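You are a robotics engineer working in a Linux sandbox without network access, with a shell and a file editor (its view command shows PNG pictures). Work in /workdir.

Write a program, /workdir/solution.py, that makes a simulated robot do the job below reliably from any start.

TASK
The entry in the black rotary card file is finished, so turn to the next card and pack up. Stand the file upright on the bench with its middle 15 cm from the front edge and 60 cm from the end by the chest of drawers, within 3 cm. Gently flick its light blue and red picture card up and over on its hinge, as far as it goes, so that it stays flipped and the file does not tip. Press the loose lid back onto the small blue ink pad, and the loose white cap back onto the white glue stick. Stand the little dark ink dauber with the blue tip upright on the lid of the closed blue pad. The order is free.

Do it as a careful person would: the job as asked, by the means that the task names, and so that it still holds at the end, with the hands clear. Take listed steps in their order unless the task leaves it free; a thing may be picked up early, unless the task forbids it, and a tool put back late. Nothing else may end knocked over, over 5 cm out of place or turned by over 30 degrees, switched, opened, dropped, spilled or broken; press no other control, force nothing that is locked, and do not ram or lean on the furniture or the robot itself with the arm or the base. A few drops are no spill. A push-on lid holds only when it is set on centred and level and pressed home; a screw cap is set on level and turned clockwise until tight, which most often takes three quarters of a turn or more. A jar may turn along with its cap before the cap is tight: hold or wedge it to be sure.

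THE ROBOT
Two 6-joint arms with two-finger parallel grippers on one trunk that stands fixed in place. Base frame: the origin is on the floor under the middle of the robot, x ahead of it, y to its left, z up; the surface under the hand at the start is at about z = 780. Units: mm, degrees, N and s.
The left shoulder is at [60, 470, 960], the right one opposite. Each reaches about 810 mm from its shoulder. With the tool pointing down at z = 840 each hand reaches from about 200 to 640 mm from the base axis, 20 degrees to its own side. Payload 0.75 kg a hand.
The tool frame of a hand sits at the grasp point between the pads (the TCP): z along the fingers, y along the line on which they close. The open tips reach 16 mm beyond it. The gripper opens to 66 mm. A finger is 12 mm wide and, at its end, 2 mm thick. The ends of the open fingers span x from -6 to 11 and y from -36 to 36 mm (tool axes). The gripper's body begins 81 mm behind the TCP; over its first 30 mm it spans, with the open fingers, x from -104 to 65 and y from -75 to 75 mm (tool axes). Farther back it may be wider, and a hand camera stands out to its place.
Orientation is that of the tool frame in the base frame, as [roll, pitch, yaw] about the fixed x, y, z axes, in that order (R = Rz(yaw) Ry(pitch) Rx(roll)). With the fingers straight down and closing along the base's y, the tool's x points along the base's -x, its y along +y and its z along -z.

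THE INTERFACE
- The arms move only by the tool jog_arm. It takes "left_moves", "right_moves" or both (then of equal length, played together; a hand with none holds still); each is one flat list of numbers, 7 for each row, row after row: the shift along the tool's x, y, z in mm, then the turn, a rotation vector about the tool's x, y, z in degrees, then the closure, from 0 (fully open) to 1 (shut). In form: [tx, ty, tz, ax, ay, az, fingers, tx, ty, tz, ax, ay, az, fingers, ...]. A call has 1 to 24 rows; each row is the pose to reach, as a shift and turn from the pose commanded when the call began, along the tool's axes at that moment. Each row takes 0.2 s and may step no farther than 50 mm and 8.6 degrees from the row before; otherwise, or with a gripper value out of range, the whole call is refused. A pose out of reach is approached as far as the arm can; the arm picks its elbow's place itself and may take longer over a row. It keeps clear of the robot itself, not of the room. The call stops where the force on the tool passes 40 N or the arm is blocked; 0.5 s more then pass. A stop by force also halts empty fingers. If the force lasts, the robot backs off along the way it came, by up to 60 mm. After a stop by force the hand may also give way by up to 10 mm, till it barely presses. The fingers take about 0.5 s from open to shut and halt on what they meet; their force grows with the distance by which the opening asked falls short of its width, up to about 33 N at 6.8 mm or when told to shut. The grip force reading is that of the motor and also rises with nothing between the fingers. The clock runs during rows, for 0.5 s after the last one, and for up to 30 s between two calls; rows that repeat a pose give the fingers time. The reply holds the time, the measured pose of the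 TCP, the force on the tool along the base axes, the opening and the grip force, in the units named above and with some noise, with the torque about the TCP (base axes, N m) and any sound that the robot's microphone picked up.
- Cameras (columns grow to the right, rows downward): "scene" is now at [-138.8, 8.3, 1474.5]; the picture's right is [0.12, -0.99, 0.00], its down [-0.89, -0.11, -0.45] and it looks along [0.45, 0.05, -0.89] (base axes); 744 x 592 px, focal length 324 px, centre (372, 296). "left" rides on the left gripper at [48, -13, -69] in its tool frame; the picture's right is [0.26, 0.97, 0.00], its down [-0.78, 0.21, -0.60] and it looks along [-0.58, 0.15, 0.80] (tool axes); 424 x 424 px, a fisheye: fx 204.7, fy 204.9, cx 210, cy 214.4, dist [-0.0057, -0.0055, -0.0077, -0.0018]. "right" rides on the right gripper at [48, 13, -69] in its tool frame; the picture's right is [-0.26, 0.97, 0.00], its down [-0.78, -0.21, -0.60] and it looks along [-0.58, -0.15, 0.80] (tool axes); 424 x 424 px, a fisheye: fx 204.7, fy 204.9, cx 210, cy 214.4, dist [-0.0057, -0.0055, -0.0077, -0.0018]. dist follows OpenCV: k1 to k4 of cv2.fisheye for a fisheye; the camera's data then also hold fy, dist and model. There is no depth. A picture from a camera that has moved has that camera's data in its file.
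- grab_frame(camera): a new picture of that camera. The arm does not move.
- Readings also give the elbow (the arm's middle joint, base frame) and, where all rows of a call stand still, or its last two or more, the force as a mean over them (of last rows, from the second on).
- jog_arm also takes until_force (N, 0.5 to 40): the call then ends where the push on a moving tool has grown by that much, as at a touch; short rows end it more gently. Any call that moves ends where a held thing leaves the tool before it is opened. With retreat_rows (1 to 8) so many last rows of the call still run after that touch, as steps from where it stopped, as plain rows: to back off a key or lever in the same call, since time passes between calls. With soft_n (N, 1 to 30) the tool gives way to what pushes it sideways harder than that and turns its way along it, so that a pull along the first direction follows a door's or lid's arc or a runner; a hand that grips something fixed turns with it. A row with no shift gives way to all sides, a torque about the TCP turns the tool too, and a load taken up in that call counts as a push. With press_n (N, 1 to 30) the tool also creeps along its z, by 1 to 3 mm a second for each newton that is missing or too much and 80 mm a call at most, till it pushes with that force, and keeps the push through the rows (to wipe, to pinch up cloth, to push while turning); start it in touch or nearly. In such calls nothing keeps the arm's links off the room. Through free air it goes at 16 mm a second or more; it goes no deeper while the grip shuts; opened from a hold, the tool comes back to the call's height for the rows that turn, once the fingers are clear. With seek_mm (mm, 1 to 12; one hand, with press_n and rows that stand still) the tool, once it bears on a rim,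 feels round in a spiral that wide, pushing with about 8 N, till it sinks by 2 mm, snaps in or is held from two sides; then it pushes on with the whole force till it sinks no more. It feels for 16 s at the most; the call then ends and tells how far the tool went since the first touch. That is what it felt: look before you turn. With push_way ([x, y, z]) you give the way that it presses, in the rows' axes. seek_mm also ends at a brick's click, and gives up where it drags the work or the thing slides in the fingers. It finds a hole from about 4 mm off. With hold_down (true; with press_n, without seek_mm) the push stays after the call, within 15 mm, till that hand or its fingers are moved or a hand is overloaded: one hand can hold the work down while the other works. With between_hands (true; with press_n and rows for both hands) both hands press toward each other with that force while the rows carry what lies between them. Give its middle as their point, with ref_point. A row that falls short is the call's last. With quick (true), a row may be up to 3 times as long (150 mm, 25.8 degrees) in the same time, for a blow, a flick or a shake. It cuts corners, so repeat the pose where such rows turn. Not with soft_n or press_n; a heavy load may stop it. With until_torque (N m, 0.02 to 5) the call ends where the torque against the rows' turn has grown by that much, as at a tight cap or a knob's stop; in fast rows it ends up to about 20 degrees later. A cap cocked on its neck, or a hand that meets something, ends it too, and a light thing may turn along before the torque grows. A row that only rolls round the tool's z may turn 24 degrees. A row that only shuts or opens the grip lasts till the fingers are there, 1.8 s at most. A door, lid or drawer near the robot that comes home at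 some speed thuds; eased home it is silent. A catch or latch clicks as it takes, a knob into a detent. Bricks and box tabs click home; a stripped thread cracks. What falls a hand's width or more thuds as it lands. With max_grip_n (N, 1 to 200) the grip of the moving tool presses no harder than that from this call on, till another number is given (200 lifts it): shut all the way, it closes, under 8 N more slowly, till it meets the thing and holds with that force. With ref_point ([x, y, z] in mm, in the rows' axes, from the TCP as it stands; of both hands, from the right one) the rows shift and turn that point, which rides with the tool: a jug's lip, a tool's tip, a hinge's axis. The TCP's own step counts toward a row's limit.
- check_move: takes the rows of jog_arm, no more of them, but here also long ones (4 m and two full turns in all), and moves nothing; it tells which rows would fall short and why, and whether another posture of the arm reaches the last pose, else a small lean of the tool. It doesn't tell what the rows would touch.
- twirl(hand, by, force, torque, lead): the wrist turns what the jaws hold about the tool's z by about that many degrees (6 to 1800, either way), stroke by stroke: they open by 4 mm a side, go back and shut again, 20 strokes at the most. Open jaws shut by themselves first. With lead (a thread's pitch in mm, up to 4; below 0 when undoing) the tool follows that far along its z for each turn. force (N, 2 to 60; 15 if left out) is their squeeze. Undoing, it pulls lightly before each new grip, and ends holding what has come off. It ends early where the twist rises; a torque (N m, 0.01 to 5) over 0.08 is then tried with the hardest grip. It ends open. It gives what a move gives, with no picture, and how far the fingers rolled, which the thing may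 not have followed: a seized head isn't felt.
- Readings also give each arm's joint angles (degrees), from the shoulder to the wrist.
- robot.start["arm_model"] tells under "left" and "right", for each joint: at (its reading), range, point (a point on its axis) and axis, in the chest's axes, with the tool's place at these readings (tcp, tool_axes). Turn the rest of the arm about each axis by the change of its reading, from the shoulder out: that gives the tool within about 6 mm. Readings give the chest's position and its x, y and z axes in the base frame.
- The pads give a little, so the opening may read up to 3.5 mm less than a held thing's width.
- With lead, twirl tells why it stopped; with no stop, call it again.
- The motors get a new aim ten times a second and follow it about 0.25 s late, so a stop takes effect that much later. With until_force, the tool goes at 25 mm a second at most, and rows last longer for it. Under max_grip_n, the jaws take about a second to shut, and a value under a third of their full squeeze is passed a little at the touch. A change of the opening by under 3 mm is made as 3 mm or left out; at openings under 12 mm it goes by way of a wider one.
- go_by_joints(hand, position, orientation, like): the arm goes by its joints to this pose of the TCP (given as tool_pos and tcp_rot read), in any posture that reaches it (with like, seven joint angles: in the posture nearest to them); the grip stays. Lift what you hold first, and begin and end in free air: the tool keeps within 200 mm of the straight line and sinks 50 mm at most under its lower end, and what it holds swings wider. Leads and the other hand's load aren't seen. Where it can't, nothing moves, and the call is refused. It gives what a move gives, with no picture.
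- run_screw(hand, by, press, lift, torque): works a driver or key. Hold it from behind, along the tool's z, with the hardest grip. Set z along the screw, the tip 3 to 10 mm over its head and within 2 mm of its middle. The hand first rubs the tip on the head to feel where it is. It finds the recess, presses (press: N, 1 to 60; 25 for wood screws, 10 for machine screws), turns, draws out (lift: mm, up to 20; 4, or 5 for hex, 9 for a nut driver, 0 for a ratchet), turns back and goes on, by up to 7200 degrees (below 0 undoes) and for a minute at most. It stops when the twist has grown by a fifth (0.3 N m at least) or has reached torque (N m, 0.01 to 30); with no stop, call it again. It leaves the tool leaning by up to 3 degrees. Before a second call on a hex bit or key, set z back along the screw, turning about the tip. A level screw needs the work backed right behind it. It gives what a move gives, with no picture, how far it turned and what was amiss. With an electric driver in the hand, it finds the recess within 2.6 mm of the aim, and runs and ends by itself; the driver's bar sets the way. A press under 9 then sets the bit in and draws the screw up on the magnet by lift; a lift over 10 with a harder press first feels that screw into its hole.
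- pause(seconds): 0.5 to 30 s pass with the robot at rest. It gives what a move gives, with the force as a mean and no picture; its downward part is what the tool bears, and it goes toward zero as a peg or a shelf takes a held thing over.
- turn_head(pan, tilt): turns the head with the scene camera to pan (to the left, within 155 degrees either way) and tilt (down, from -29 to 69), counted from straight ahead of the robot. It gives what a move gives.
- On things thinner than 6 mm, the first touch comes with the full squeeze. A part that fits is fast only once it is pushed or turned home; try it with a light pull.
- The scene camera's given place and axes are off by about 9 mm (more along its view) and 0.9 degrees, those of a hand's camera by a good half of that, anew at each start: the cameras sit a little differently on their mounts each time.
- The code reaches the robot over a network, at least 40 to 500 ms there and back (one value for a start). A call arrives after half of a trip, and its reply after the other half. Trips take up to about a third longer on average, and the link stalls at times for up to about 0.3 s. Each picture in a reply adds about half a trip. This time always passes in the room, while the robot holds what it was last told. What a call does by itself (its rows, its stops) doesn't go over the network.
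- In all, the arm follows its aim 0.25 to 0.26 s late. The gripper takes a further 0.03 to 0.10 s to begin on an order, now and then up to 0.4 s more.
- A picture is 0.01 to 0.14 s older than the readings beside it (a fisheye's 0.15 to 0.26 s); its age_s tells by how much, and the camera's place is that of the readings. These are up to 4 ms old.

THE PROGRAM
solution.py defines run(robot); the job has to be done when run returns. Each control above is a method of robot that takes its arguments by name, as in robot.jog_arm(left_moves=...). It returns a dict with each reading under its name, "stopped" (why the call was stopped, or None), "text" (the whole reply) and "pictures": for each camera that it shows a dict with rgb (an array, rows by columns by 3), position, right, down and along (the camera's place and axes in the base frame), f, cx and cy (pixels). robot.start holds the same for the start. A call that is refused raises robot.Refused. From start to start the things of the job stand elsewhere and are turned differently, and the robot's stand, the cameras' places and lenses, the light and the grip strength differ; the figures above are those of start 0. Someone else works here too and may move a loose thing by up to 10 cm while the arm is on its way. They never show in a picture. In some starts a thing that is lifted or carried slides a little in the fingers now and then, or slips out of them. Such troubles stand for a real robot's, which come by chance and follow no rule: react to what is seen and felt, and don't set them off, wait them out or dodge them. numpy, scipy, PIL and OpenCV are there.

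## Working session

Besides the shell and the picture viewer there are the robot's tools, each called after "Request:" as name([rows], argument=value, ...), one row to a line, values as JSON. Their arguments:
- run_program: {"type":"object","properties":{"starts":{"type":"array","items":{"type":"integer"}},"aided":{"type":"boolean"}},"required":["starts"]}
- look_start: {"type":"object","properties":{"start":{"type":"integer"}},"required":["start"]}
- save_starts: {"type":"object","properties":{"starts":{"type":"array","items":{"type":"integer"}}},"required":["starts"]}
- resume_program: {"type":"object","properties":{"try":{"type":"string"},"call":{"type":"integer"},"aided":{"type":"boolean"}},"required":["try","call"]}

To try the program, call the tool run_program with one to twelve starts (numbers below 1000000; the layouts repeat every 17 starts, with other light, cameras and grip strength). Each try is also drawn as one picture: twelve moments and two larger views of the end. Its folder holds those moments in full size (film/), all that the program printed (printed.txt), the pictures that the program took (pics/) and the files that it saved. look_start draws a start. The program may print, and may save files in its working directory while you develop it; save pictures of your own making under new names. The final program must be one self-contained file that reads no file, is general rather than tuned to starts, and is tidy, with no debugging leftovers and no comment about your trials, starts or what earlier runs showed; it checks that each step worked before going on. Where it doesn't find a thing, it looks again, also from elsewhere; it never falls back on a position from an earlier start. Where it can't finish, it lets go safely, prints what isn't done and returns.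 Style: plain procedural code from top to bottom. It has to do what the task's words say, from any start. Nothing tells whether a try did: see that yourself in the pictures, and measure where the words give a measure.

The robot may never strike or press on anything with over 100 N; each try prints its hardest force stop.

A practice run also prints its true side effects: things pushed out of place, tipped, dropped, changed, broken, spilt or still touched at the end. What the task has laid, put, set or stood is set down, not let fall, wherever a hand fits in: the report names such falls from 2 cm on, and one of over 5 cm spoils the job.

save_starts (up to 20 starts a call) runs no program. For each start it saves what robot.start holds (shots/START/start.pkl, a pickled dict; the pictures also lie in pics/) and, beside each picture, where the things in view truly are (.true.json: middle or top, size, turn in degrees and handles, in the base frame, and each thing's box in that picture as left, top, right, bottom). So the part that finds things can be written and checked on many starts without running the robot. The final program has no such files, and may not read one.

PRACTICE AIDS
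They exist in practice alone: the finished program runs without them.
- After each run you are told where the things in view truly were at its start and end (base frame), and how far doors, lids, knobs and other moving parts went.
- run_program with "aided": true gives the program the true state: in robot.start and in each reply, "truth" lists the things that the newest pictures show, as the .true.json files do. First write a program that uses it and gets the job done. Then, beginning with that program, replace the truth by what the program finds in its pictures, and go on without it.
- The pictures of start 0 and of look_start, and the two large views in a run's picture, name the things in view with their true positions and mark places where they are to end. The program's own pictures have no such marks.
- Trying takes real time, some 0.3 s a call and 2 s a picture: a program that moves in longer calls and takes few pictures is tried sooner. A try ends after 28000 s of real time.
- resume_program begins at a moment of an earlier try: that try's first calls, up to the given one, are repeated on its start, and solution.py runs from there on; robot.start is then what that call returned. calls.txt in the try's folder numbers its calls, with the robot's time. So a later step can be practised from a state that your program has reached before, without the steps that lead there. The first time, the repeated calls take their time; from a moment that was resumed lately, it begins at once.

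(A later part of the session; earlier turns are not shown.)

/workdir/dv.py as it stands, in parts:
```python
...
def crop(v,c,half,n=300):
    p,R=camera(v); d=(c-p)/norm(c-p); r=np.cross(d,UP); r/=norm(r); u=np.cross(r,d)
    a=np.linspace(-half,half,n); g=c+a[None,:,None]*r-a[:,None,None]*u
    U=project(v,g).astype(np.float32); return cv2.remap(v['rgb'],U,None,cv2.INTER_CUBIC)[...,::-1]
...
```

Request:
run_program(starts=[140,141,142,143,144,145,146,147,148,149,150,152])

```text
start 140: the program ran to its end; ended at 346 s after 183 calls; force stops 0; side effects: none; picture: runs/022_start140/film.png
truly, at the start (base frame, mm): rotary card file middle [488.0, -3.0, 817.0], turned -153.0 degrees; bench front strip top [360.0, 330.0, 780.0], turned -90.0 degrees; front art card middle [480.0, 13.0, 846.0], turned to 0.0 degrees (shut 0.0, open -138.0); blue ink pad middle [410.0, 362.0, 786.0], turned 39.0 degrees; glue stick middle [466.0, -153.0, 833.0], turned -77.0 degrees; blue ink dauber middle [445.0, 425.0, 793.0], turned -101.0 degrees; blue ink pad lid middle [400.0, 270.0, 785.0], turned -90.0 degrees; glue stick cap middle [380.0, -120.0, 797.0], turned -90.0 degrees; back art card middle [505.0, -35.0, 851.0], turned to -0.0 degrees (shut 0.0, open 138.0); card file knob middle [494.0, -13.0, 824.0], turned to -0.0 degrees (shut 0.0, open 360.0)
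truly, at the end (base frame, mm): rotary card file middle [380.0, 101.0, 817.0], turned 149.0 degrees; bench front strip top [360.0, 330.0, 780.0], turned -90.0 degrees; front art card middle [362.0, 70.0, 851.0], turned to -138.0 degrees (shut 0.0, open -138.0); blue ink pad middle [411.0, 362.0, 786.0], turned 39.0 degrees; glue stick middle [466.0, -153.0, 833.0], turned -76.0 degrees; blue ink dauber middle [411.0, 362.0, 812.0], turned -108.0 degrees; blue ink pad lid middle [411.0, 362.0, 794.0], turned -141.0 degrees; glue stick cap middle [466.0, -153.0, 886.0], turned -116.0 degrees; black marker middle [553.0, 602.0, 788.0], turned -137.0 degrees
truly, parts that move: front art card turns from 0 (shut) to -138 (open) degrees: 0 at the start, -138 to 0 on the way, -138 at the end; back art card turns from 0 (shut) to 138 (open) degrees: -0 at the start, -0 to -0 on the way, -0 at the end; card file knob turns from 0 (shut) to 360 (open) degrees: -0 at the start, -5.9 to 2 on the way, -5.9 at the end; water mister pump slides from 0 (shut) to 6 (open) mm: -0 at the start, -0 to -0 on the way, -0 at the end
All done.

start 141: the program ran to its end; ended at 406 s after 161 calls; force stops 0; side effects: none; picture: runs/022_start141/film.png
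truly, at the start (base frame, mm): rotary card file middle [555.0, -102.0, 817.0], turned 120.0 degrees; bench front strip top [410.0, 280.0, 780.0], turned -90.0 degrees; front art card middle [570.0, -93.0, 846.0], turned to 0.0 degrees (shut 0.0, open -138.0); blue ink pad middle [579.0, 260.0, 786.0], turned -165.0 degrees; glue stick middle [528.0, -221.0, 833.0], turned -118.0 degrees; blue ink dauber middle [516.0, 346.0, 793.0], turned -127.0 degrees; blue ink pad lid middle [450.0, 220.0, 785.0], turned -90.0 degrees; glue stick cap middle [430.0, -170.0, 797.0], turned -90.0 degrees; back art card middle [523.0, -120.0, 851.0], turned to -0.0 degrees (shut 0.0, open 138.0); card file knob middle [545.0, -108.0, 824.0], turned to -0.0 degrees (shut 0.0, open 360.0)
truly, at the end (base frame, mm): rotary card file middle [433.0, 50.0, 817.0], turned 164.0 degrees; bench front strip top [410.0, 280.0, 780.0], turned -90.0 degrees; front art card middle [424.0, 16.0, 853.0], turned to -138.0 degrees (shut 0.0, open -138.0); blue ink pad middle [579.0, 258.0, 786.0], turned -165.0 degrees; glue stick middle [528.0, -221.0, 833.0], turned -118.0 degrees; blue ink dauber middle [578.0, 258.0, 812.0], turned -142.0 degrees; blue ink pad lid middle [579.0, 258.0, 794.0], turned 15.0 degrees; glue stick cap middle [528.0, -221.0, 886.0], turned -106.0 degrees; black marker middle [603.0, 552.0, 788.0], turned -137.0 degrees
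truly, parts that move: front art card turns from 0 (shut) to -138 (open) degrees: 0 at the start, -138 to 0 on the way, -138 at the end; back art card turns from 0 (shut) to 138 (open) degrees: -0 at the start, -0 to -0 on the way, -0 at the end; card file knob turns from 0 (shut) to 360 (open) degrees: -0 at the start, -2.6 to -0 on the way, -2.6 at the end; water mister pump slides from 0 (shut) to 6 (open) mm: -0 at the start, -0 to -0 on the way, -0 at the end
All done.

start 142: the program ran to its end; ended at 384 s after 180 calls; force stops 0; side effects: none; picture: runs/022_start142/film.png
truly, at the start (base frame, mm): rotary card file middle [458.0, -100.0, 817.0], turned 0.0 degrees; bench front strip top [360.0, 280.0, 780.0], turned -90.0 degrees; front art card middle [458.0, -118.0, 846.0], turned to 0.0 degrees (shut 0.0, open -138.0); blue ink pad middle [473.0, 116.0, 786.0], turned 95.0 degrees; glue stick middle [499.0, -312.0, 833.0], turned 123.0 degrees; blue ink dauber middle [364.0, 306.0, 793.0], turned -86.0 degrees; blue ink pad lid middle [400.0, 220.0, 785.0], turned -90.0 degrees; glue stick cap middle [380.0, -170.0, 797.0], turned -90.0 degrees; back art card middle [458.0, -64.0, 851.0], turned to -0.0 degrees (shut 0.0, open 138.0); card file knob middle [458.0, -89.0, 824.0], turned to -0.0 degrees (shut 0.0, open 360.0); wet wipes pack middle [667.0, -162.0, 788.0], turned -84.0 degrees; bottom tape strip middle [688.0, 263.0, 783.0], turned -90.0 degrees
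truly, at the end (base frame, mm): rotary card file middle [379.0, 52.0, 817.0], turned -73.0 degrees; bench front strip top [360.0, 280.0, 780.0], turned -90.0 degrees; front art card middle [413.0, 62.0, 853.0], turned to -138.0 degrees (shut 0.0, open -138.0); blue ink pad middle [473.0, 114.0, 786.0], turned 95.0 degrees; glue stick middle [499.0, -312.0, 833.0], turned 123.0 degrees; blue ink dauber middle [473.0, 114.0, 812.0], turned 9.0 degrees; blue ink pad lid middle [473.0, 114.0, 794.0], turned 95.0 degrees; glue stick cap middle [499.0, -312.0, 886.0], turned -120.0 degrees; black marker middle [553.0, 552.0, 788.0], turned -137.0 degrees; ochre paint tube cap middle [613.0, 610.0, 799.0], turned 118.0 degrees
truly, parts that move: front art card turns from 0 (shut) to -138 (open) degrees: 0 at the start, -138 to 0 on the way, -138 at the end; back art card turns from 0 (shut) to 138 (open) degrees: -0 at the start, -0 to -0 on the way, -0 at the end; card file knob turns from 0 (shut) to 360 (open) degrees: -0 at the start, -2.1 to 0.8 on the way, -2.1 at the end; water mister pump slides from 0 (shut) to 6 (open) mm: -0 at the start, -0 to -0 on the way, -0 at the end; punch button slides from 0 (shut) to 4 (open) mm: -0 at the start, -0 to -0 on the way, -0 at the end
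All done.

start 143: the program ran to its end; ended at 365 s after 169 calls; force stops 0; side effects: none; picture: runs/022_start143/film.png
truly, at the start (base frame, mm): rotary card file middle [478.0, 98.0, 817.0], turned -18.0 degrees; bench front strip top [360.0, 330.0, 780.0], turned -90.0 degrees; front art card middle [472.0, 81.0, 846.0], turned to 0.0 degrees (shut 0.0, open -138.0); blue ink pad middle [510.0, 202.0, 786.0], turned 61.0 degrees; glue stick middle [441.0, -133.0, 833.0], turned -164.0 degrees; blue ink dauber middle [436.0, 371.0, 793.0], turned -22.0 degrees; blue ink pad lid middle [400.0, 270.0, 785.0], turned -90.0 degrees; glue stick cap middle [380.0, -120.0, 797.0], turned -90.0 degrees; card file knob middle [481.0, 109.0, 824.0], turned to -0.0 degrees (shut 0.0, open 360.0); back art card middle [489.0, 133.0, 851.0], turned to -0.0 degrees (shut 0.0, open 138.0); wet wipes pack middle [667.0, -112.0, 788.0], turned -84.0 degrees
truly, at the end (base frame, mm): rotary card file middle [377.0, 92.0, 817.0], turned -60.0 degrees; bench front strip top [360.0, 330.0, 780.0], turned -90.0 degrees; front art card middle [409.0, 110.0, 851.0], turned to -138.0 degrees (shut 0.0, open -138.0); blue ink pad middle [511.0, 202.0, 786.0], turned 61.0 degrees; glue stick middle [442.0, -134.0, 833.0], turned -164.0 degrees; blue ink dauber middle [510.0, 203.0, 812.0], turned 69.0 degrees; blue ink pad lid middle [511.0, 202.0, 794.0], turned -119.0 degrees; glue stick cap middle [442.0, -134.0, 886.0], turned -92.0 degrees; black marker middle [553.0, 602.0, 788.0], turned -137.0 degrees; back art card middle [410.0, 110.0, 848.0], turned to -0.0 degrees (shut 0.0, open 138.0); card file knob middle [386.0, 97.0, 824.0],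 turned to -6.8 degrees (shut 0.0, open 360.0)
truly, parts that move: front art card turns from 0 (shut) to -138 (open) degrees: 0 at the start, -138 to 0 on the way, -138 at the end; card file knob turns from 0 (shut) to 360 (open) degrees: -0 at the start, -6.8 to -0 on the way, -6.8 at the end; back art card turns from 0 (shut) to 138 (open) degrees: -0 at the start, -0 to -0 on the way, -0 at the end; water mister pump slides from 0 (shut) to 6 (open) mm: -0 at the start, -0 to -0 on the way, -0 at the end
All done.

start 144: the program ran to its end; ended at 349 s after 168 calls; force stops 0; side effects: none; picture: runs/022_start144/film.png
truly, at the start (base frame, mm): rotary card file middle [436.0, -25.0, 817.0], turned 134.0 degrees; bench front strip top [360.0, 330.0, 780.0], turned -90.0 degrees; front art card middle [449.0, -13.0, 846.0], turned to 0.0 degrees (shut 0.0, open -138.0); blue ink pad middle [499.0, 188.0, 786.0], turned 66.0 degrees; glue stick middle [498.0, -304.0, 833.0], turned -40.0 degrees; blue ink dauber middle [448.0, 390.0, 793.0], turned 44.0 degrees; blue ink pad lid middle [400.0, 270.0, 785.0], turned -90.0 degrees; back art card middle [410.0, -50.0, 851.0], turned to -0.0 degrees (shut 0.0, open 138.0); card file knob middle [428.0, -33.0, 824.0], turned to -0.0 degrees (shut 0.0, open 360.0); glue stick cap middle [380.0, -120.0, 797.0], turned -90.0 degrees
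truly, at the end (base frame, mm): rotary card file middle [380.0, 102.0, 817.0], turned 134.0 degrees; bench front strip top [360.0, 330.0, 780.0], turned -90.0 degrees; front art card middle [355.0, 77.0, 853.0], turned to -138.0 degrees (shut 0.0, open -138.0); blue ink pad middle [499.0, 189.0, 786.0], turned 66.0 degrees; glue stick middle [498.0, -304.0, 833.0], turned -40.0 degrees; blue ink dauber middle [499.0, 190.0, 812.0], turned 21.0 degrees; blue ink pad lid middle [499.0, 189.0, 794.0], turned -114.0 degrees; glue stick cap middle [498.0, -304.0, 886.0], turned -120.0 degrees; black marker middle [553.0, 602.0, 788.0], turned -137.0 degrees; back art card middle [354.0, 76.0, 850.0], turned to -0.0 degrees (shut 0.0, open 138.0); card file knob middle [373.0, 94.0, 824.0], turned to -1.8 degrees (shut 0.0, open 360.0)
truly, parts that move: front art card turns from 0 (shut) to -138 (open) degrees: 0 at the start, -138 to 0 on the way, -138 at the end; back art card turns from 0 (shut) to 138 (open) degrees: -0 at the start, -0 to -0 on the way, -0 at the end; card file knob turns from 0 (shut) to 360 (open) degrees: -0 at the start, -1.8 to 1.7 on the way, -1.8 at the end; water mister pump slides from 0 (shut) to 6 (open) mm: -0 at the start, -0 to -0 on the way, -0 at the end
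All done.

start 145: the program ran to its end; ended at 374 s after 167 calls; force stops 0; side effects: none; picture: runs/022_start145/film.png
truly, at the start (base frame, mm): rotary card file middle [528.0, 132.0, 817.0], turned -4.0 degrees; bench front strip top [360.0, 380.0, 780.0], turned -90.0 degrees; front art card middle [527.0, 114.0, 846.0], turned to 0.0 degrees (shut 0.0, open -138.0); blue ink pad middle [538.0, 378.0, 786.0], turned 91.0 degrees; glue stick middle [441.0, -19.0, 833.0], turned 150.0 degrees; blue ink dauber middle [435.0, 441.0, 793.0], turned 6.0 degrees; blue ink pad lid middle [400.0, 320.0, 785.0], turned -90.0 degrees; glue stick cap middle [380.0, -70.0, 797.0], turned -90.0 degrees; back art card middle [531.0, 168.0, 851.0], turned to -0.0 degrees (shut 0.0, open 138.0); card file knob middle [529.0, 143.0, 824.0], turned to -0.0 degrees (shut 0.0, open 360.0); wet wipes pack middle [667.0, -61.0, 788.0], turned -84.0 degrees; bottom tape strip middle [688.0, 363.0, 783.0], turned -90.0 degrees; round paintbrush middle [682.0, 442.0, 787.0], turned 75.0 degrees
truly, at the end (base frame, mm): rotary card file middle [378.0, 140.0, 817.0], turned -44.0 degrees; bench front strip top [360.0, 380.0, 780.0], turned -90.0 degrees; front art card middle [404.0, 166.0, 850.0], turned to -138.0 degrees (shut 0.0, open -138.0); blue ink pad middle [540.0, 378.0, 786.0], turned 91.0 degrees; glue stick middle [439.0, -20.0, 833.0], turned 150.0 degrees; blue ink dauber middle [538.0, 378.0, 812.0], turned 6.0 degrees; blue ink pad lid middle [540.0, 378.0, 794.0], turned -89.0 degrees; card file knob middle [385.0, 146.0, 824.0], turned to -8.2 degrees (shut 0.0, open 360.0); black marker middle [553.0, 652.0, 788.0], turned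 -137.0 degrees
truly, parts that move: front art card turns from 0 (shut) to -138 (open) degrees: 0 at the start, -138 to 0 on the way, -138 at the end; back art card turns from 0 (shut) to 138 (open) degrees: -0 at the start, -0 to -0 on the way, -0 at the end; card file knob turns from 0 (shut) to 360 (open) degrees: -0 at the start, -8.2 to 0.7 on the way, -8.2 at the end; water mister pump slides from 0 (shut) to 6 (open) mm: -0 at the start, -0 to -0 on the way, -0 at the end
All done.

start 146: the program ran to its end; ended at 433 s after 187 calls; force stops 0; side effects: none; picture: runs/022_start146/film.png
truly, at the start (base frame, mm): rotary card file middle [473.0, 23.0, 817.0], turned -30.0 degrees; bench front strip top [360.0, 280.0, 780.0], turned -90.0 degrees; front art card middle [464.0, 8.0, 846.0], turned to 0.0 degrees (shut 0.0, open -138.0); blue ink pad middle [531.0, 189.0, 786.0], turned 23.0 degrees; glue stick middle [512.0, -350.0, 833.0], turned 177.0 degrees; blue ink dauber middle [364.0, 293.0, 793.0], turned 79.0 degrees; blue ink pad lid middle [400.0, 220.0, 785.0], turned -90.0 degrees; back art card middle [491.0, 55.0, 851.0], turned to -0.0 degrees (shut 0.0, open 138.0); glue stick cap middle [380.0, -170.0, 797.0], turned -90.0 degrees; card file knob middle [479.0, 33.0, 824.0], turned to -0.0 degrees (shut 0.0, open 360.0); wet wipes pack middle [667.0, -162.0, 788.0], turned -84.0 degrees; bottom tape strip middle [688.0, 263.0, 783.0], turned -90.0 degrees
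truly, at the end (base frame, mm): rotary card file middle [376.0, 50.0, 817.0], turned -75.0 degrees; bench front strip top [360.0, 280.0, 780.0], turned -90.0 degrees; front art card middle [411.0, 59.0, 852.0], turned to -138.0 degrees (shut 0.0, open -138.0); blue ink pad middle [530.0, 189.0, 786.0], turned 23.0 degrees; glue stick middle [512.0, -350.0, 833.0], turned 177.0 degrees; blue ink dauber middle [530.0, 189.0, 812.0], turned -159.0 degrees; blue ink pad lid middle [530.0, 189.0, 794.0], turned 23.0 degrees; glue stick cap middle [512.0, -350.0, 886.0], turned -120.0 degrees; black marker middle [553.0, 552.0, 788.0], turned -137.0 degrees; ochre paint tube cap middle [613.0, 610.0, 799.0], turned 118.0 degrees
truly, parts that move: front art card turns from 0 (shut) to -138 (open) degrees: 0 at the start, -138 to 0 on the way, -138 at the end; back art card turns from 0 (shut) to 138 (open) degrees: -0 at the start, -0 to -0 on the way, -0 at the end; card file knob turns from 0 (shut) to 360 (open) degrees: -0 at the start, -4.9 to 0.8 on the way, -4.9 at the end; water mister pump slides from 0 (shut) to 6 (open) mm: -0 at the start, -0 to -0 on the way, -0 at the end
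Setback: the dauber has been moved
All done.

start 147: the program ran to its end; ended at 335 s after 161 calls; force stops 0; side effects: none; picture: runs/022_start147/film.png
truly, at the start (base frame, mm): rotary card file middle [543.0, -97.0, 817.0], turned -23.0 degrees; bench front strip top [360.0, 280.0, 780.0], turned -90.0 degrees; front art card middle [536.0, -114.0, 846.0], turned to 0.0 degrees (shut 0.0, open -138.0); blue ink pad middle [555.0, 280.0, 786.0], turned -175.0 degrees; glue stick middle [436.0, -322.0, 833.0], turned -105.0 degrees; blue ink dauber middle [463.0, 366.0, 793.0], turned -8.0 degrees; blue ink pad lid middle [400.0, 220.0, 785.0], turned -90.0 degrees; glue stick cap middle [380.0, -170.0, 797.0], turned -90.0 degrees; back art card middle [557.0, -64.0, 851.0], turned to -0.0 degrees (shut 0.0, open 138.0); card file knob middle [548.0, -87.0, 824.0], turned to -0.0 degrees (shut 0.0, open 360.0)
truly, at the end (base frame, mm): rotary card file middle [382.0, 51.0, 817.0], turned 2.0 degrees; bench front strip top [360.0, 280.0, 780.0], turned -90.0 degrees; front art card middle [381.0, 87.0, 851.0], turned to -138.0 degrees (shut 0.0, open -138.0); blue ink pad middle [554.0, 279.0, 786.0], turned -175.0 degrees; glue stick middle [436.0, -322.0, 833.0], turned -105.0 degrees; blue ink dauber middle [555.0, 280.0, 812.0], turned -18.0 degrees; blue ink pad lid middle [554.0, 279.0, 794.0], turned 5.0 degrees; glue stick cap middle [436.0, -322.0, 886.0], turned -95.0 degrees; black marker middle [553.0, 552.0, 788.0], turned -137.0 degrees; back art card middle [381.0, 88.0, 848.0], turned to -0.0 degrees (shut 0.0, open 138.0)
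truly, parts that move: front art card turns from 0 (shut) to -138 (open) degrees: 0 at the start, -138 to 0 on the way, -138 at the end; back art card turns from 0 (shut) to 138 (open) degrees: -0 at the start, -0 to -0 on the way, -0 at the end; card file knob turns from 0 (shut) to 360 (open) degrees: -0 at the start, -6.1 to 1 on the way, -6.1 at the end; water mister pump slides from 0 (shut) to 6 (open) mm: -0 at the start, -0 to -0 on the way, -0 at the end
All done.

start 148: the program ran to its end; ended at 329 s after 166 calls; force stops 0; side effects: none; picture: runs/022_start148/film.png
truly, at the start (base frame, mm): rotary card file middle [512.0, 8.0, 817.0], turned 67.0 degrees; bench front strip top [360.0, 280.0, 780.0], turned -90.0 degrees; front art card middle [529.0, 1.0, 846.0], turned to 0.0 degrees (shut 0.0, open -138.0); blue ink pad middle [458.0, 201.0, 786.0], turned -77.0 degrees; glue stick middle [583.0, -163.0, 833.0], turned 96.0 degrees; blue ink dauber middle [402.0, 319.0, 793.0], turned -59.0 degrees; blue ink pad lid middle [400.0, 220.0, 785.0], turned -90.0 degrees; glue stick cap middle [380.0, -170.0, 797.0], turned -90.0 degrees; back art card middle [479.0, 22.0, 851.0], turned to -0.0 degrees (shut 0.0, open 138.0); card file knob middle [502.0, 12.0, 824.0], turned to -0.0 degrees (shut 0.0, open 360.0); wet wipes pack middle [667.0, -162.0, 788.0], turned -84.0 degrees; bottom tape strip middle [688.0, 263.0, 783.0], turned -90.0 degrees; round paintbrush middle [682.0, 342.0, 787.0], turned 75.0 degrees
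truly, at the end (base frame, mm): rotary card file middle [377.0, 48.0, 817.0], turned 15.0 degrees; bench front strip top [360.0, 280.0, 780.0], turned -90.0 degrees; front art card middle [368.0, 83.0, 851.0], turned to -138.0 degrees (shut 0.0, open -138.0); blue ink pad middle [459.0, 201.0, 786.0], turned -77.0 degrees; glue stick middle [581.0, -164.0, 833.0], turned 96.0 degrees; blue ink dauber middle [460.0, 200.0, 812.0], turned -76.0 degrees; blue ink pad lid middle [459.0, 201.0, 794.0], turned -77.0 degrees; black marker middle [553.0, 552.0, 788.0], turned -137.0 degrees; glue stick cap middle [581.0, -164.0, 886.0], turned -34.0 degrees; back art card middle [368.0, 84.0, 848.0], turned to -0.0 degrees (shut 0.0, open 138.0); ochre paint tube cap middle [613.0, 610.0, 799.0], turned 118.0 degrees
truly, parts that move: front art card turns from 0 (shut) to -138 (open) degrees: 0 at the start, -138 to 0 on the way, -138 at the end; back art card turns from 0 (shut) to 138 (open) degrees: -0 at the start, -0 to -0 on the way, -0 at the end; card file knob turns from 0 (shut) to 360 (open) degrees: -0 at the start, -6.4 to -0 on the way, -6.4 at the end; water mister pump slides from 0 (shut) to 6 (open) mm: -0 at the start, -0 to -0 on the way, -0 at the end
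All done.

start 149: the program ran to its end; ended at 359 s after 178 calls; force stops 0; side effects: none; picture: runs/022_start149/film.png
truly, at the start (base frame, mm): rotary card file middle [535.0, -38.0, 817.0], turned 110.0 degrees; bench front strip top [360.0, 330.0, 780.0], turned -90.0 degrees; front art card middle [552.0, -32.0, 846.0], turned to 0.0 degrees (shut 0.0, open -138.0); blue ink pad middle [535.0, 148.0, 786.0], turned 76.0 degrees; glue stick middle [516.0, -162.0, 833.0], turned 55.0 degrees; blue ink dauber middle [375.0, 374.0, 793.0], turned -82.0 degrees; blue ink pad lid middle [400.0, 270.0, 785.0], turned -90.0 degrees; back art card middle [501.0, -50.0, 851.0], turned to -0.0 degrees (shut 0.0, open 138.0); card file knob middle [525.0, -42.0, 824.0], turned to -0.0 degrees (shut 0.0, open 360.0); glue stick cap middle [380.0, -120.0, 797.0], turned -90.0 degrees
truly, at the end (base frame, mm): rotary card file middle [382.0, 107.0, 817.0], turned 164.0 degrees; bench front strip top [360.0, 330.0, 780.0], turned -90.0 degrees; front art card middle [372.0, 73.0, 853.0], turned to -138.0 degrees (shut 0.0, open -138.0); blue ink pad middle [533.0, 148.0, 786.0], turned 76.0 degrees; glue stick middle [518.0, -161.0, 833.0], turned 55.0 degrees; blue ink dauber middle [534.0, 147.0, 812.0], turned -51.0 degrees; blue ink pad lid middle [533.0, 148.0, 794.0], turned -104.0 degrees; glue stick cap middle [518.0, -161.0, 886.0], turned -105.0 degrees; black marker middle [553.0, 602.0, 788.0], turned -137.0 degrees; card file knob middle [379.0, 97.0, 824.0], turned to -2.3 degrees (shut 0.0, open 360.0); back art card middle [372.0, 72.0, 850.0], turned to -0.0 degrees (shut 0.0, open 138.0)
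truly, parts that move: front art card turns from 0 (shut) to -138 (open) degrees: 0 at the start, -138 to 0 on the way, -138 at the end; back art card turns from 0 (shut) to 138 (open) degrees: -0 at the start, -0 to -0 on the way, -0 at the end; card file knob turns from 0 (shut) to 360 (open) degrees: -0 at the start, -2.3 to -0 on the way, -2.3 at the end; water mister pump slides from 0 (shut) to 6 (open) mm: -0 at the start, -0 to -0 on the way, -0 at the end
All done.

start 150: the program ran to its end; ended at 375 s after 176 calls; force stops 0; side effects: none; picture: runs/022_start150/film.png
truly, at the start (base frame, mm): rotary card file middle [539.0, 70.0, 817.0], turned -84.0 degrees; bench front strip top [360.0, 280.0, 780.0], turned -90.0 degrees; front art card middle [521.0, 68.0, 846.0], turned to 0.0 degrees (shut 0.0, open -138.0); blue ink pad middle [538.0, 184.0, 786.0], turned 21.0 degrees; glue stick middle [471.0, -178.0, 833.0], turned -151.0 degrees; blue ink dauber middle [478.0, 278.0, 793.0], turned 91.0 degrees; blue ink pad lid middle [400.0, 220.0, 785.0], turned -90.0 degrees; glue stick cap middle [380.0, -170.0, 797.0], turned -90.0 degrees; back art card middle [575.0, 74.0, 851.0], turned to -0.0 degrees (shut 0.0, open 138.0); card file knob middle [550.0, 71.0, 824.0], turned to -0.0 degrees (shut 0.0, open 360.0); bottom tape strip middle [688.0, 263.0, 783.0], turned -90.0 degrees; round paintbrush middle [682.0, 342.0, 787.0], turned 75.0 degrees; wet wipes pack middle [667.0, -162.0, 788.0], turned -84.0 degrees; black marker middle [553.0, 552.0, 788.0], turned -137.0 degrees; centre tape strip middle [776.0, 262.0, 782.0], turned -90.0 degrees
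truly, at the end (base frame, mm): rotary card file middle [381.0, 49.0, 817.0], turned -73.0 degrees; bench front strip top [360.0, 280.0, 780.0], turned -90.0 degrees; front art card middle [415.0, 59.0, 850.0], turned to -138.0 degrees (shut 0.0, open -138.0); blue ink pad middle [539.0, 184.0, 786.0], turned 21.0 degrees; glue stick middle [471.0, -178.0, 833.0], turned -149.0 degrees; blue ink dauber middle [538.0, 184.0, 812.0], turned 81.0 degrees; blue ink pad lid middle [539.0, 184.0, 794.0], turned 21.0 degrees; glue stick cap middle [471.0, -178.0, 886.0], turned -100.0 degrees; black marker middle [553.0, 552.0, 788.0], turned -137.0 degrees; ochre paint tube cap middle [613.0, 610.0, 799.0], turned 118.0 degrees
truly, parts that move: front art card turns from 0 (shut) to -138 (open) degrees: 0 at the start, -138 to 0 on the way, -138 at the end; back art card turns from 0 (shut) to 138 (open) degrees: -0 at the start, -0 to -0 on the way, -0 at the end; card file knob turns from 0 (shut) to 360 (open) degrees: -0 at the start, -8 to 0.6 on the way, -8 at the end; water mister pump slides from 0 (shut) to 6 (open) mm: -0 at the start, -0 to -0 on the way, -0 at the end
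All done.

start 152: the program ran to its end; ended at 414 s after 166 calls; force stops 0; side effects: none; picture: runs/022_start152/film.png
truly, at the start (base frame, mm): rotary card file middle [500.0, -54.0, 817.0], turned 171.0 degrees; bench front strip top [410.0, 280.0, 780.0], turned -90.0 degrees; front art card middle [502.0, -37.0, 846.0], turned to 0.0 degrees (shut 0.0, open -138.0); blue ink pad middle [577.0, 196.0, 786.0], turned 136.0 degrees; glue stick middle [604.0, -299.0, 833.0], turned 117.0 degrees; blue ink dauber middle [490.0, 316.0, 793.0], turned 38.0 degrees; blue ink pad lid middle [450.0, 220.0, 785.0], turned -90.0 degrees; back art card middle [494.0, -90.0, 851.0], turned to -0.0 degrees (shut 0.0, open 138.0); glue stick cap middle [430.0, -170.0, 797.0], turned -90.0 degrees; card file knob middle [498.0, -65.0, 824.0], turned to -0.0 degrees (shut 0.0, open 360.0); wet wipes pack middle [717.0, -161.0, 788.0], turned -84.0 degrees
truly, at the end (base frame, mm): rotary card file middle [432.0, 56.0, 817.0], turned 166.0 degrees; bench front strip top [410.0, 280.0, 780.0], turned -90.0 degrees; front art card middle [423.0, 21.0, 852.0], turned to -138.0 degrees (shut 0.0, open -138.0); blue ink pad middle [577.0, 196.0, 786.0], turned 136.0 degrees; glue stick middle [604.0, -300.0, 833.0], turned 116.0 degrees; blue ink dauber middle [577.0, 197.0, 812.0], turned -67.0 degrees; blue ink pad lid middle [577.0, 196.0, 794.0], turned -45.0 degrees; glue stick cap middle [604.0, -300.0, 886.0], turned -92.0 degrees; black marker middle [603.0, 552.0, 788.0], turned -137.0 degrees
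truly, parts that move: front art card turns from 0 (shut) to -138 (open) degrees: 0 at the start, -138 to 0 on the way, -138 at the end; back art card turns from 0 (shut) to 138 (open) degrees: -0 at the start, -0 to -0 on the way, -0 at the end; card file knob turns from 0 (shut) to 360 (open) degrees: -0 at the start, -4.6 to -0 on the way, -4.6 at the end; water mister pump slides from 0 (shut) to 6 (open) mm: -0 at the start, -0 to -0 on the way, -0 at the end
All done.
```

View /workdir/runs/022_start145/film.png

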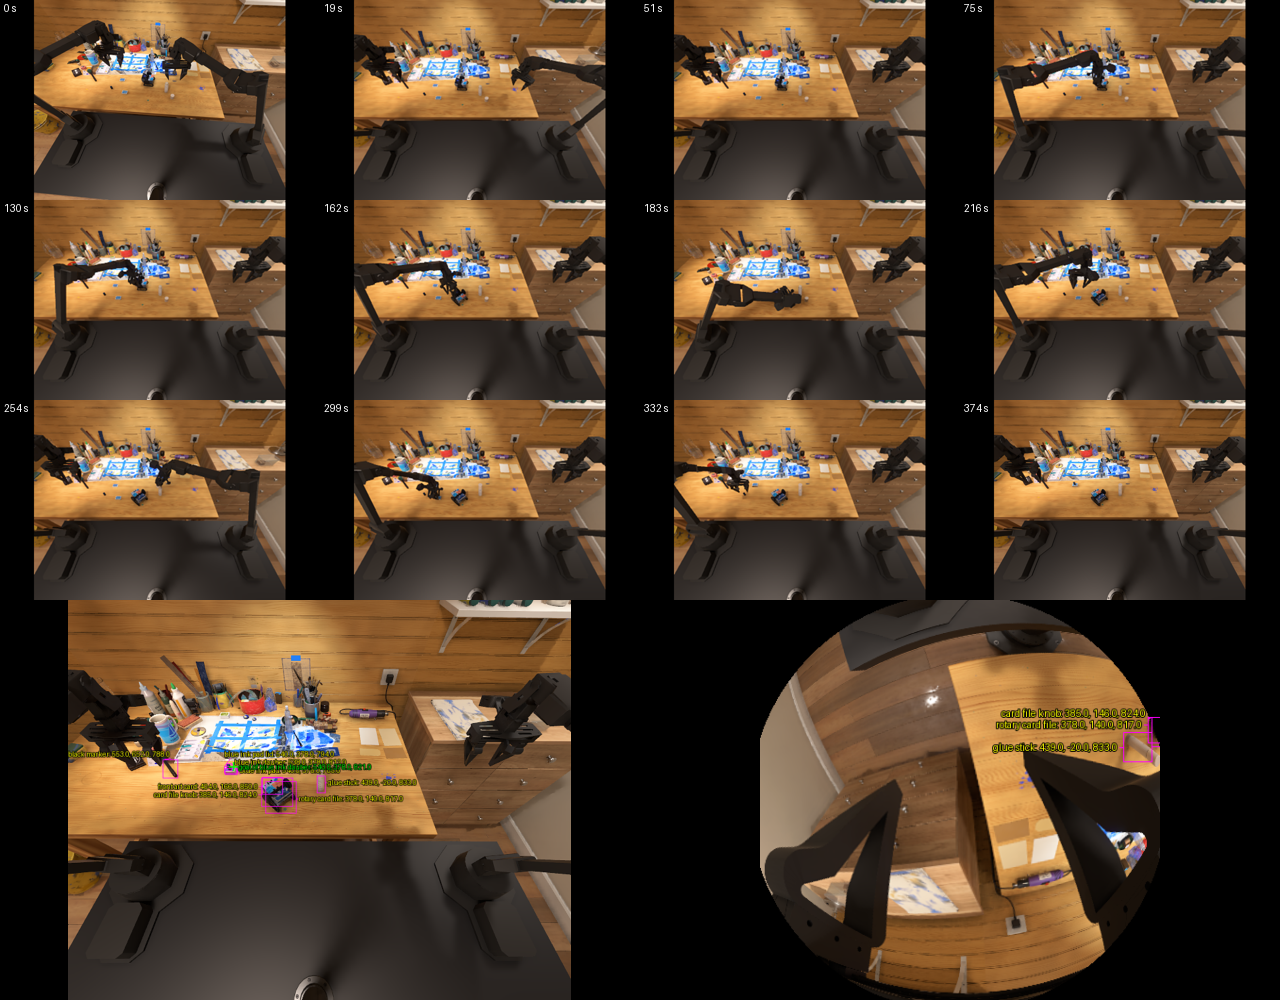

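```bash
cd /workdir; ls runs/022_start145 runs/022_start145/film; ls runs/022_start145/pics | grep png | tr '\n' ' '; echo; head -c 900 runs/022_start145/calls.txt; echo; grep -c snap runs/022_start*/calls.txt
```

```text
runs/022_start145:
calls.txt
film
film.png
pics
printed.txt
solution.py

runs/022_start145/film:
00_0s.png
01_19s.png
02_51s.png
03_75s.png
04_130s.png
05_162s.png
06_183s.png
07_216s.png
08_254s.png
09_299s.png
10_332s.png
11_374s.png
000_left.png 000_right.png 000_scene.png 004_scene.png 006_right.png 009_right.png 011_right.png 014_right.png 016_right.png 019_right.png 021_right.png 025_left.png 028_left.png 030_left.png 033_left.png 035_left.png 038_left.png 040_left.png 044_left.png 047_left.png 054_left.png 056_left.png 059_left.png 070_left.png 077_left.png 082_left.png 096_left.png 105_right.png 107_right.png 114_right.png 116_right.png 119_right.png 121_right.png 133_right.png 139_left.png 141_left.png 146_left.png 148_left.png 150_left.png 152_left.png 164_left.png 168_left.png 170_left.png 177_left.png 179_left.png 182_left.png 184_left.png 191_left.png 193_left.png 
1 1.3 s go_by_joints
2 3.4 s go_by_joints
3 4.6 s turn_head
4 4.8 s grab_frame
5 8.5 s jog_arm
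6 8.7 s grab_frame
7 11.5 s jog_arm
8 11.7 s grab_frame
9 15.2 s jog_arm
10 15.4 s grab_frame
11 19.0 s jog_arm
12 19.2 s grab_frame
13 23.6 s jog_arm
14 23.8 s grab_frame
15 29.2 s jog_arm
16 29.4 s grab_frame
17 33.8 s jog_arm
18 34.0 s grab_frame
19 51.4 s jog_arm
20 54.0 s jog_arm
21 54.2 s grab_frame
22 56.8 s jog_arm
23 57.0 s grab_frame
24 60.6 s jog_arm
25 60.8 s grab_frame
26 64.4 s jog_arm
27 64.6 s grab_frame
28 69.2 s jog_arm
29 69.4 s grab_frame
30 74.8 s jog_arm
31 75.0 s grab_frame
32 79.6 s jog_arm
33 79.8 s grab_frame
34 115.3 s jog_arm
35 120.2 s jog_arm
36 120.4 s grab_frame
37 123.5 s jog_arm
38 123.7 s grab_frame
39 125.6 s jog_arm
40 127.1 s jog_arm
41 129.0 s jog_arm
42 130.5 s jog_arm
43 132.2 s jog_arm
44 132.4 s grab_frame
45 134.7 s jog_arm
46 134.9 s grab_frame
47 13
runs/022_start140/calls.txt:0
runs/022_start141/calls.txt:0
runs/022_start142/calls.txt:0
runs/022_start143/calls.txt:0
runs/022_start144/calls.txt:0
runs/022_start145/calls.txt:0
runs/022_start146/calls.txt:0
runs/022_start147/calls.txt:0
runs/022_start148/calls.txt:0
runs/022_start149/calls.txt:0
runs/022_start150/calls.txt:0
runs/022_start152/calls.txt:0
```

```bash
cd /workdir; python - <<'EOF'
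from PIL import Image
d='runs/022_start145/'
ims=[Image.open(d+'pics/'+n) for n in('133_right.png','191_left.png','193_left.png')]
f=Image.open(d+'film.png').crop((140,735,440,825)).resize((1272,382),Image.LANCZOS)
M=Image.new('RGB',(1272,424+382))
for i,m in enumerate(ims): M.paste(m,(424*i,0))
M.paste(f,(0,424)); M.save('v/chk.png')
EOF
```

```text
(no output)
```

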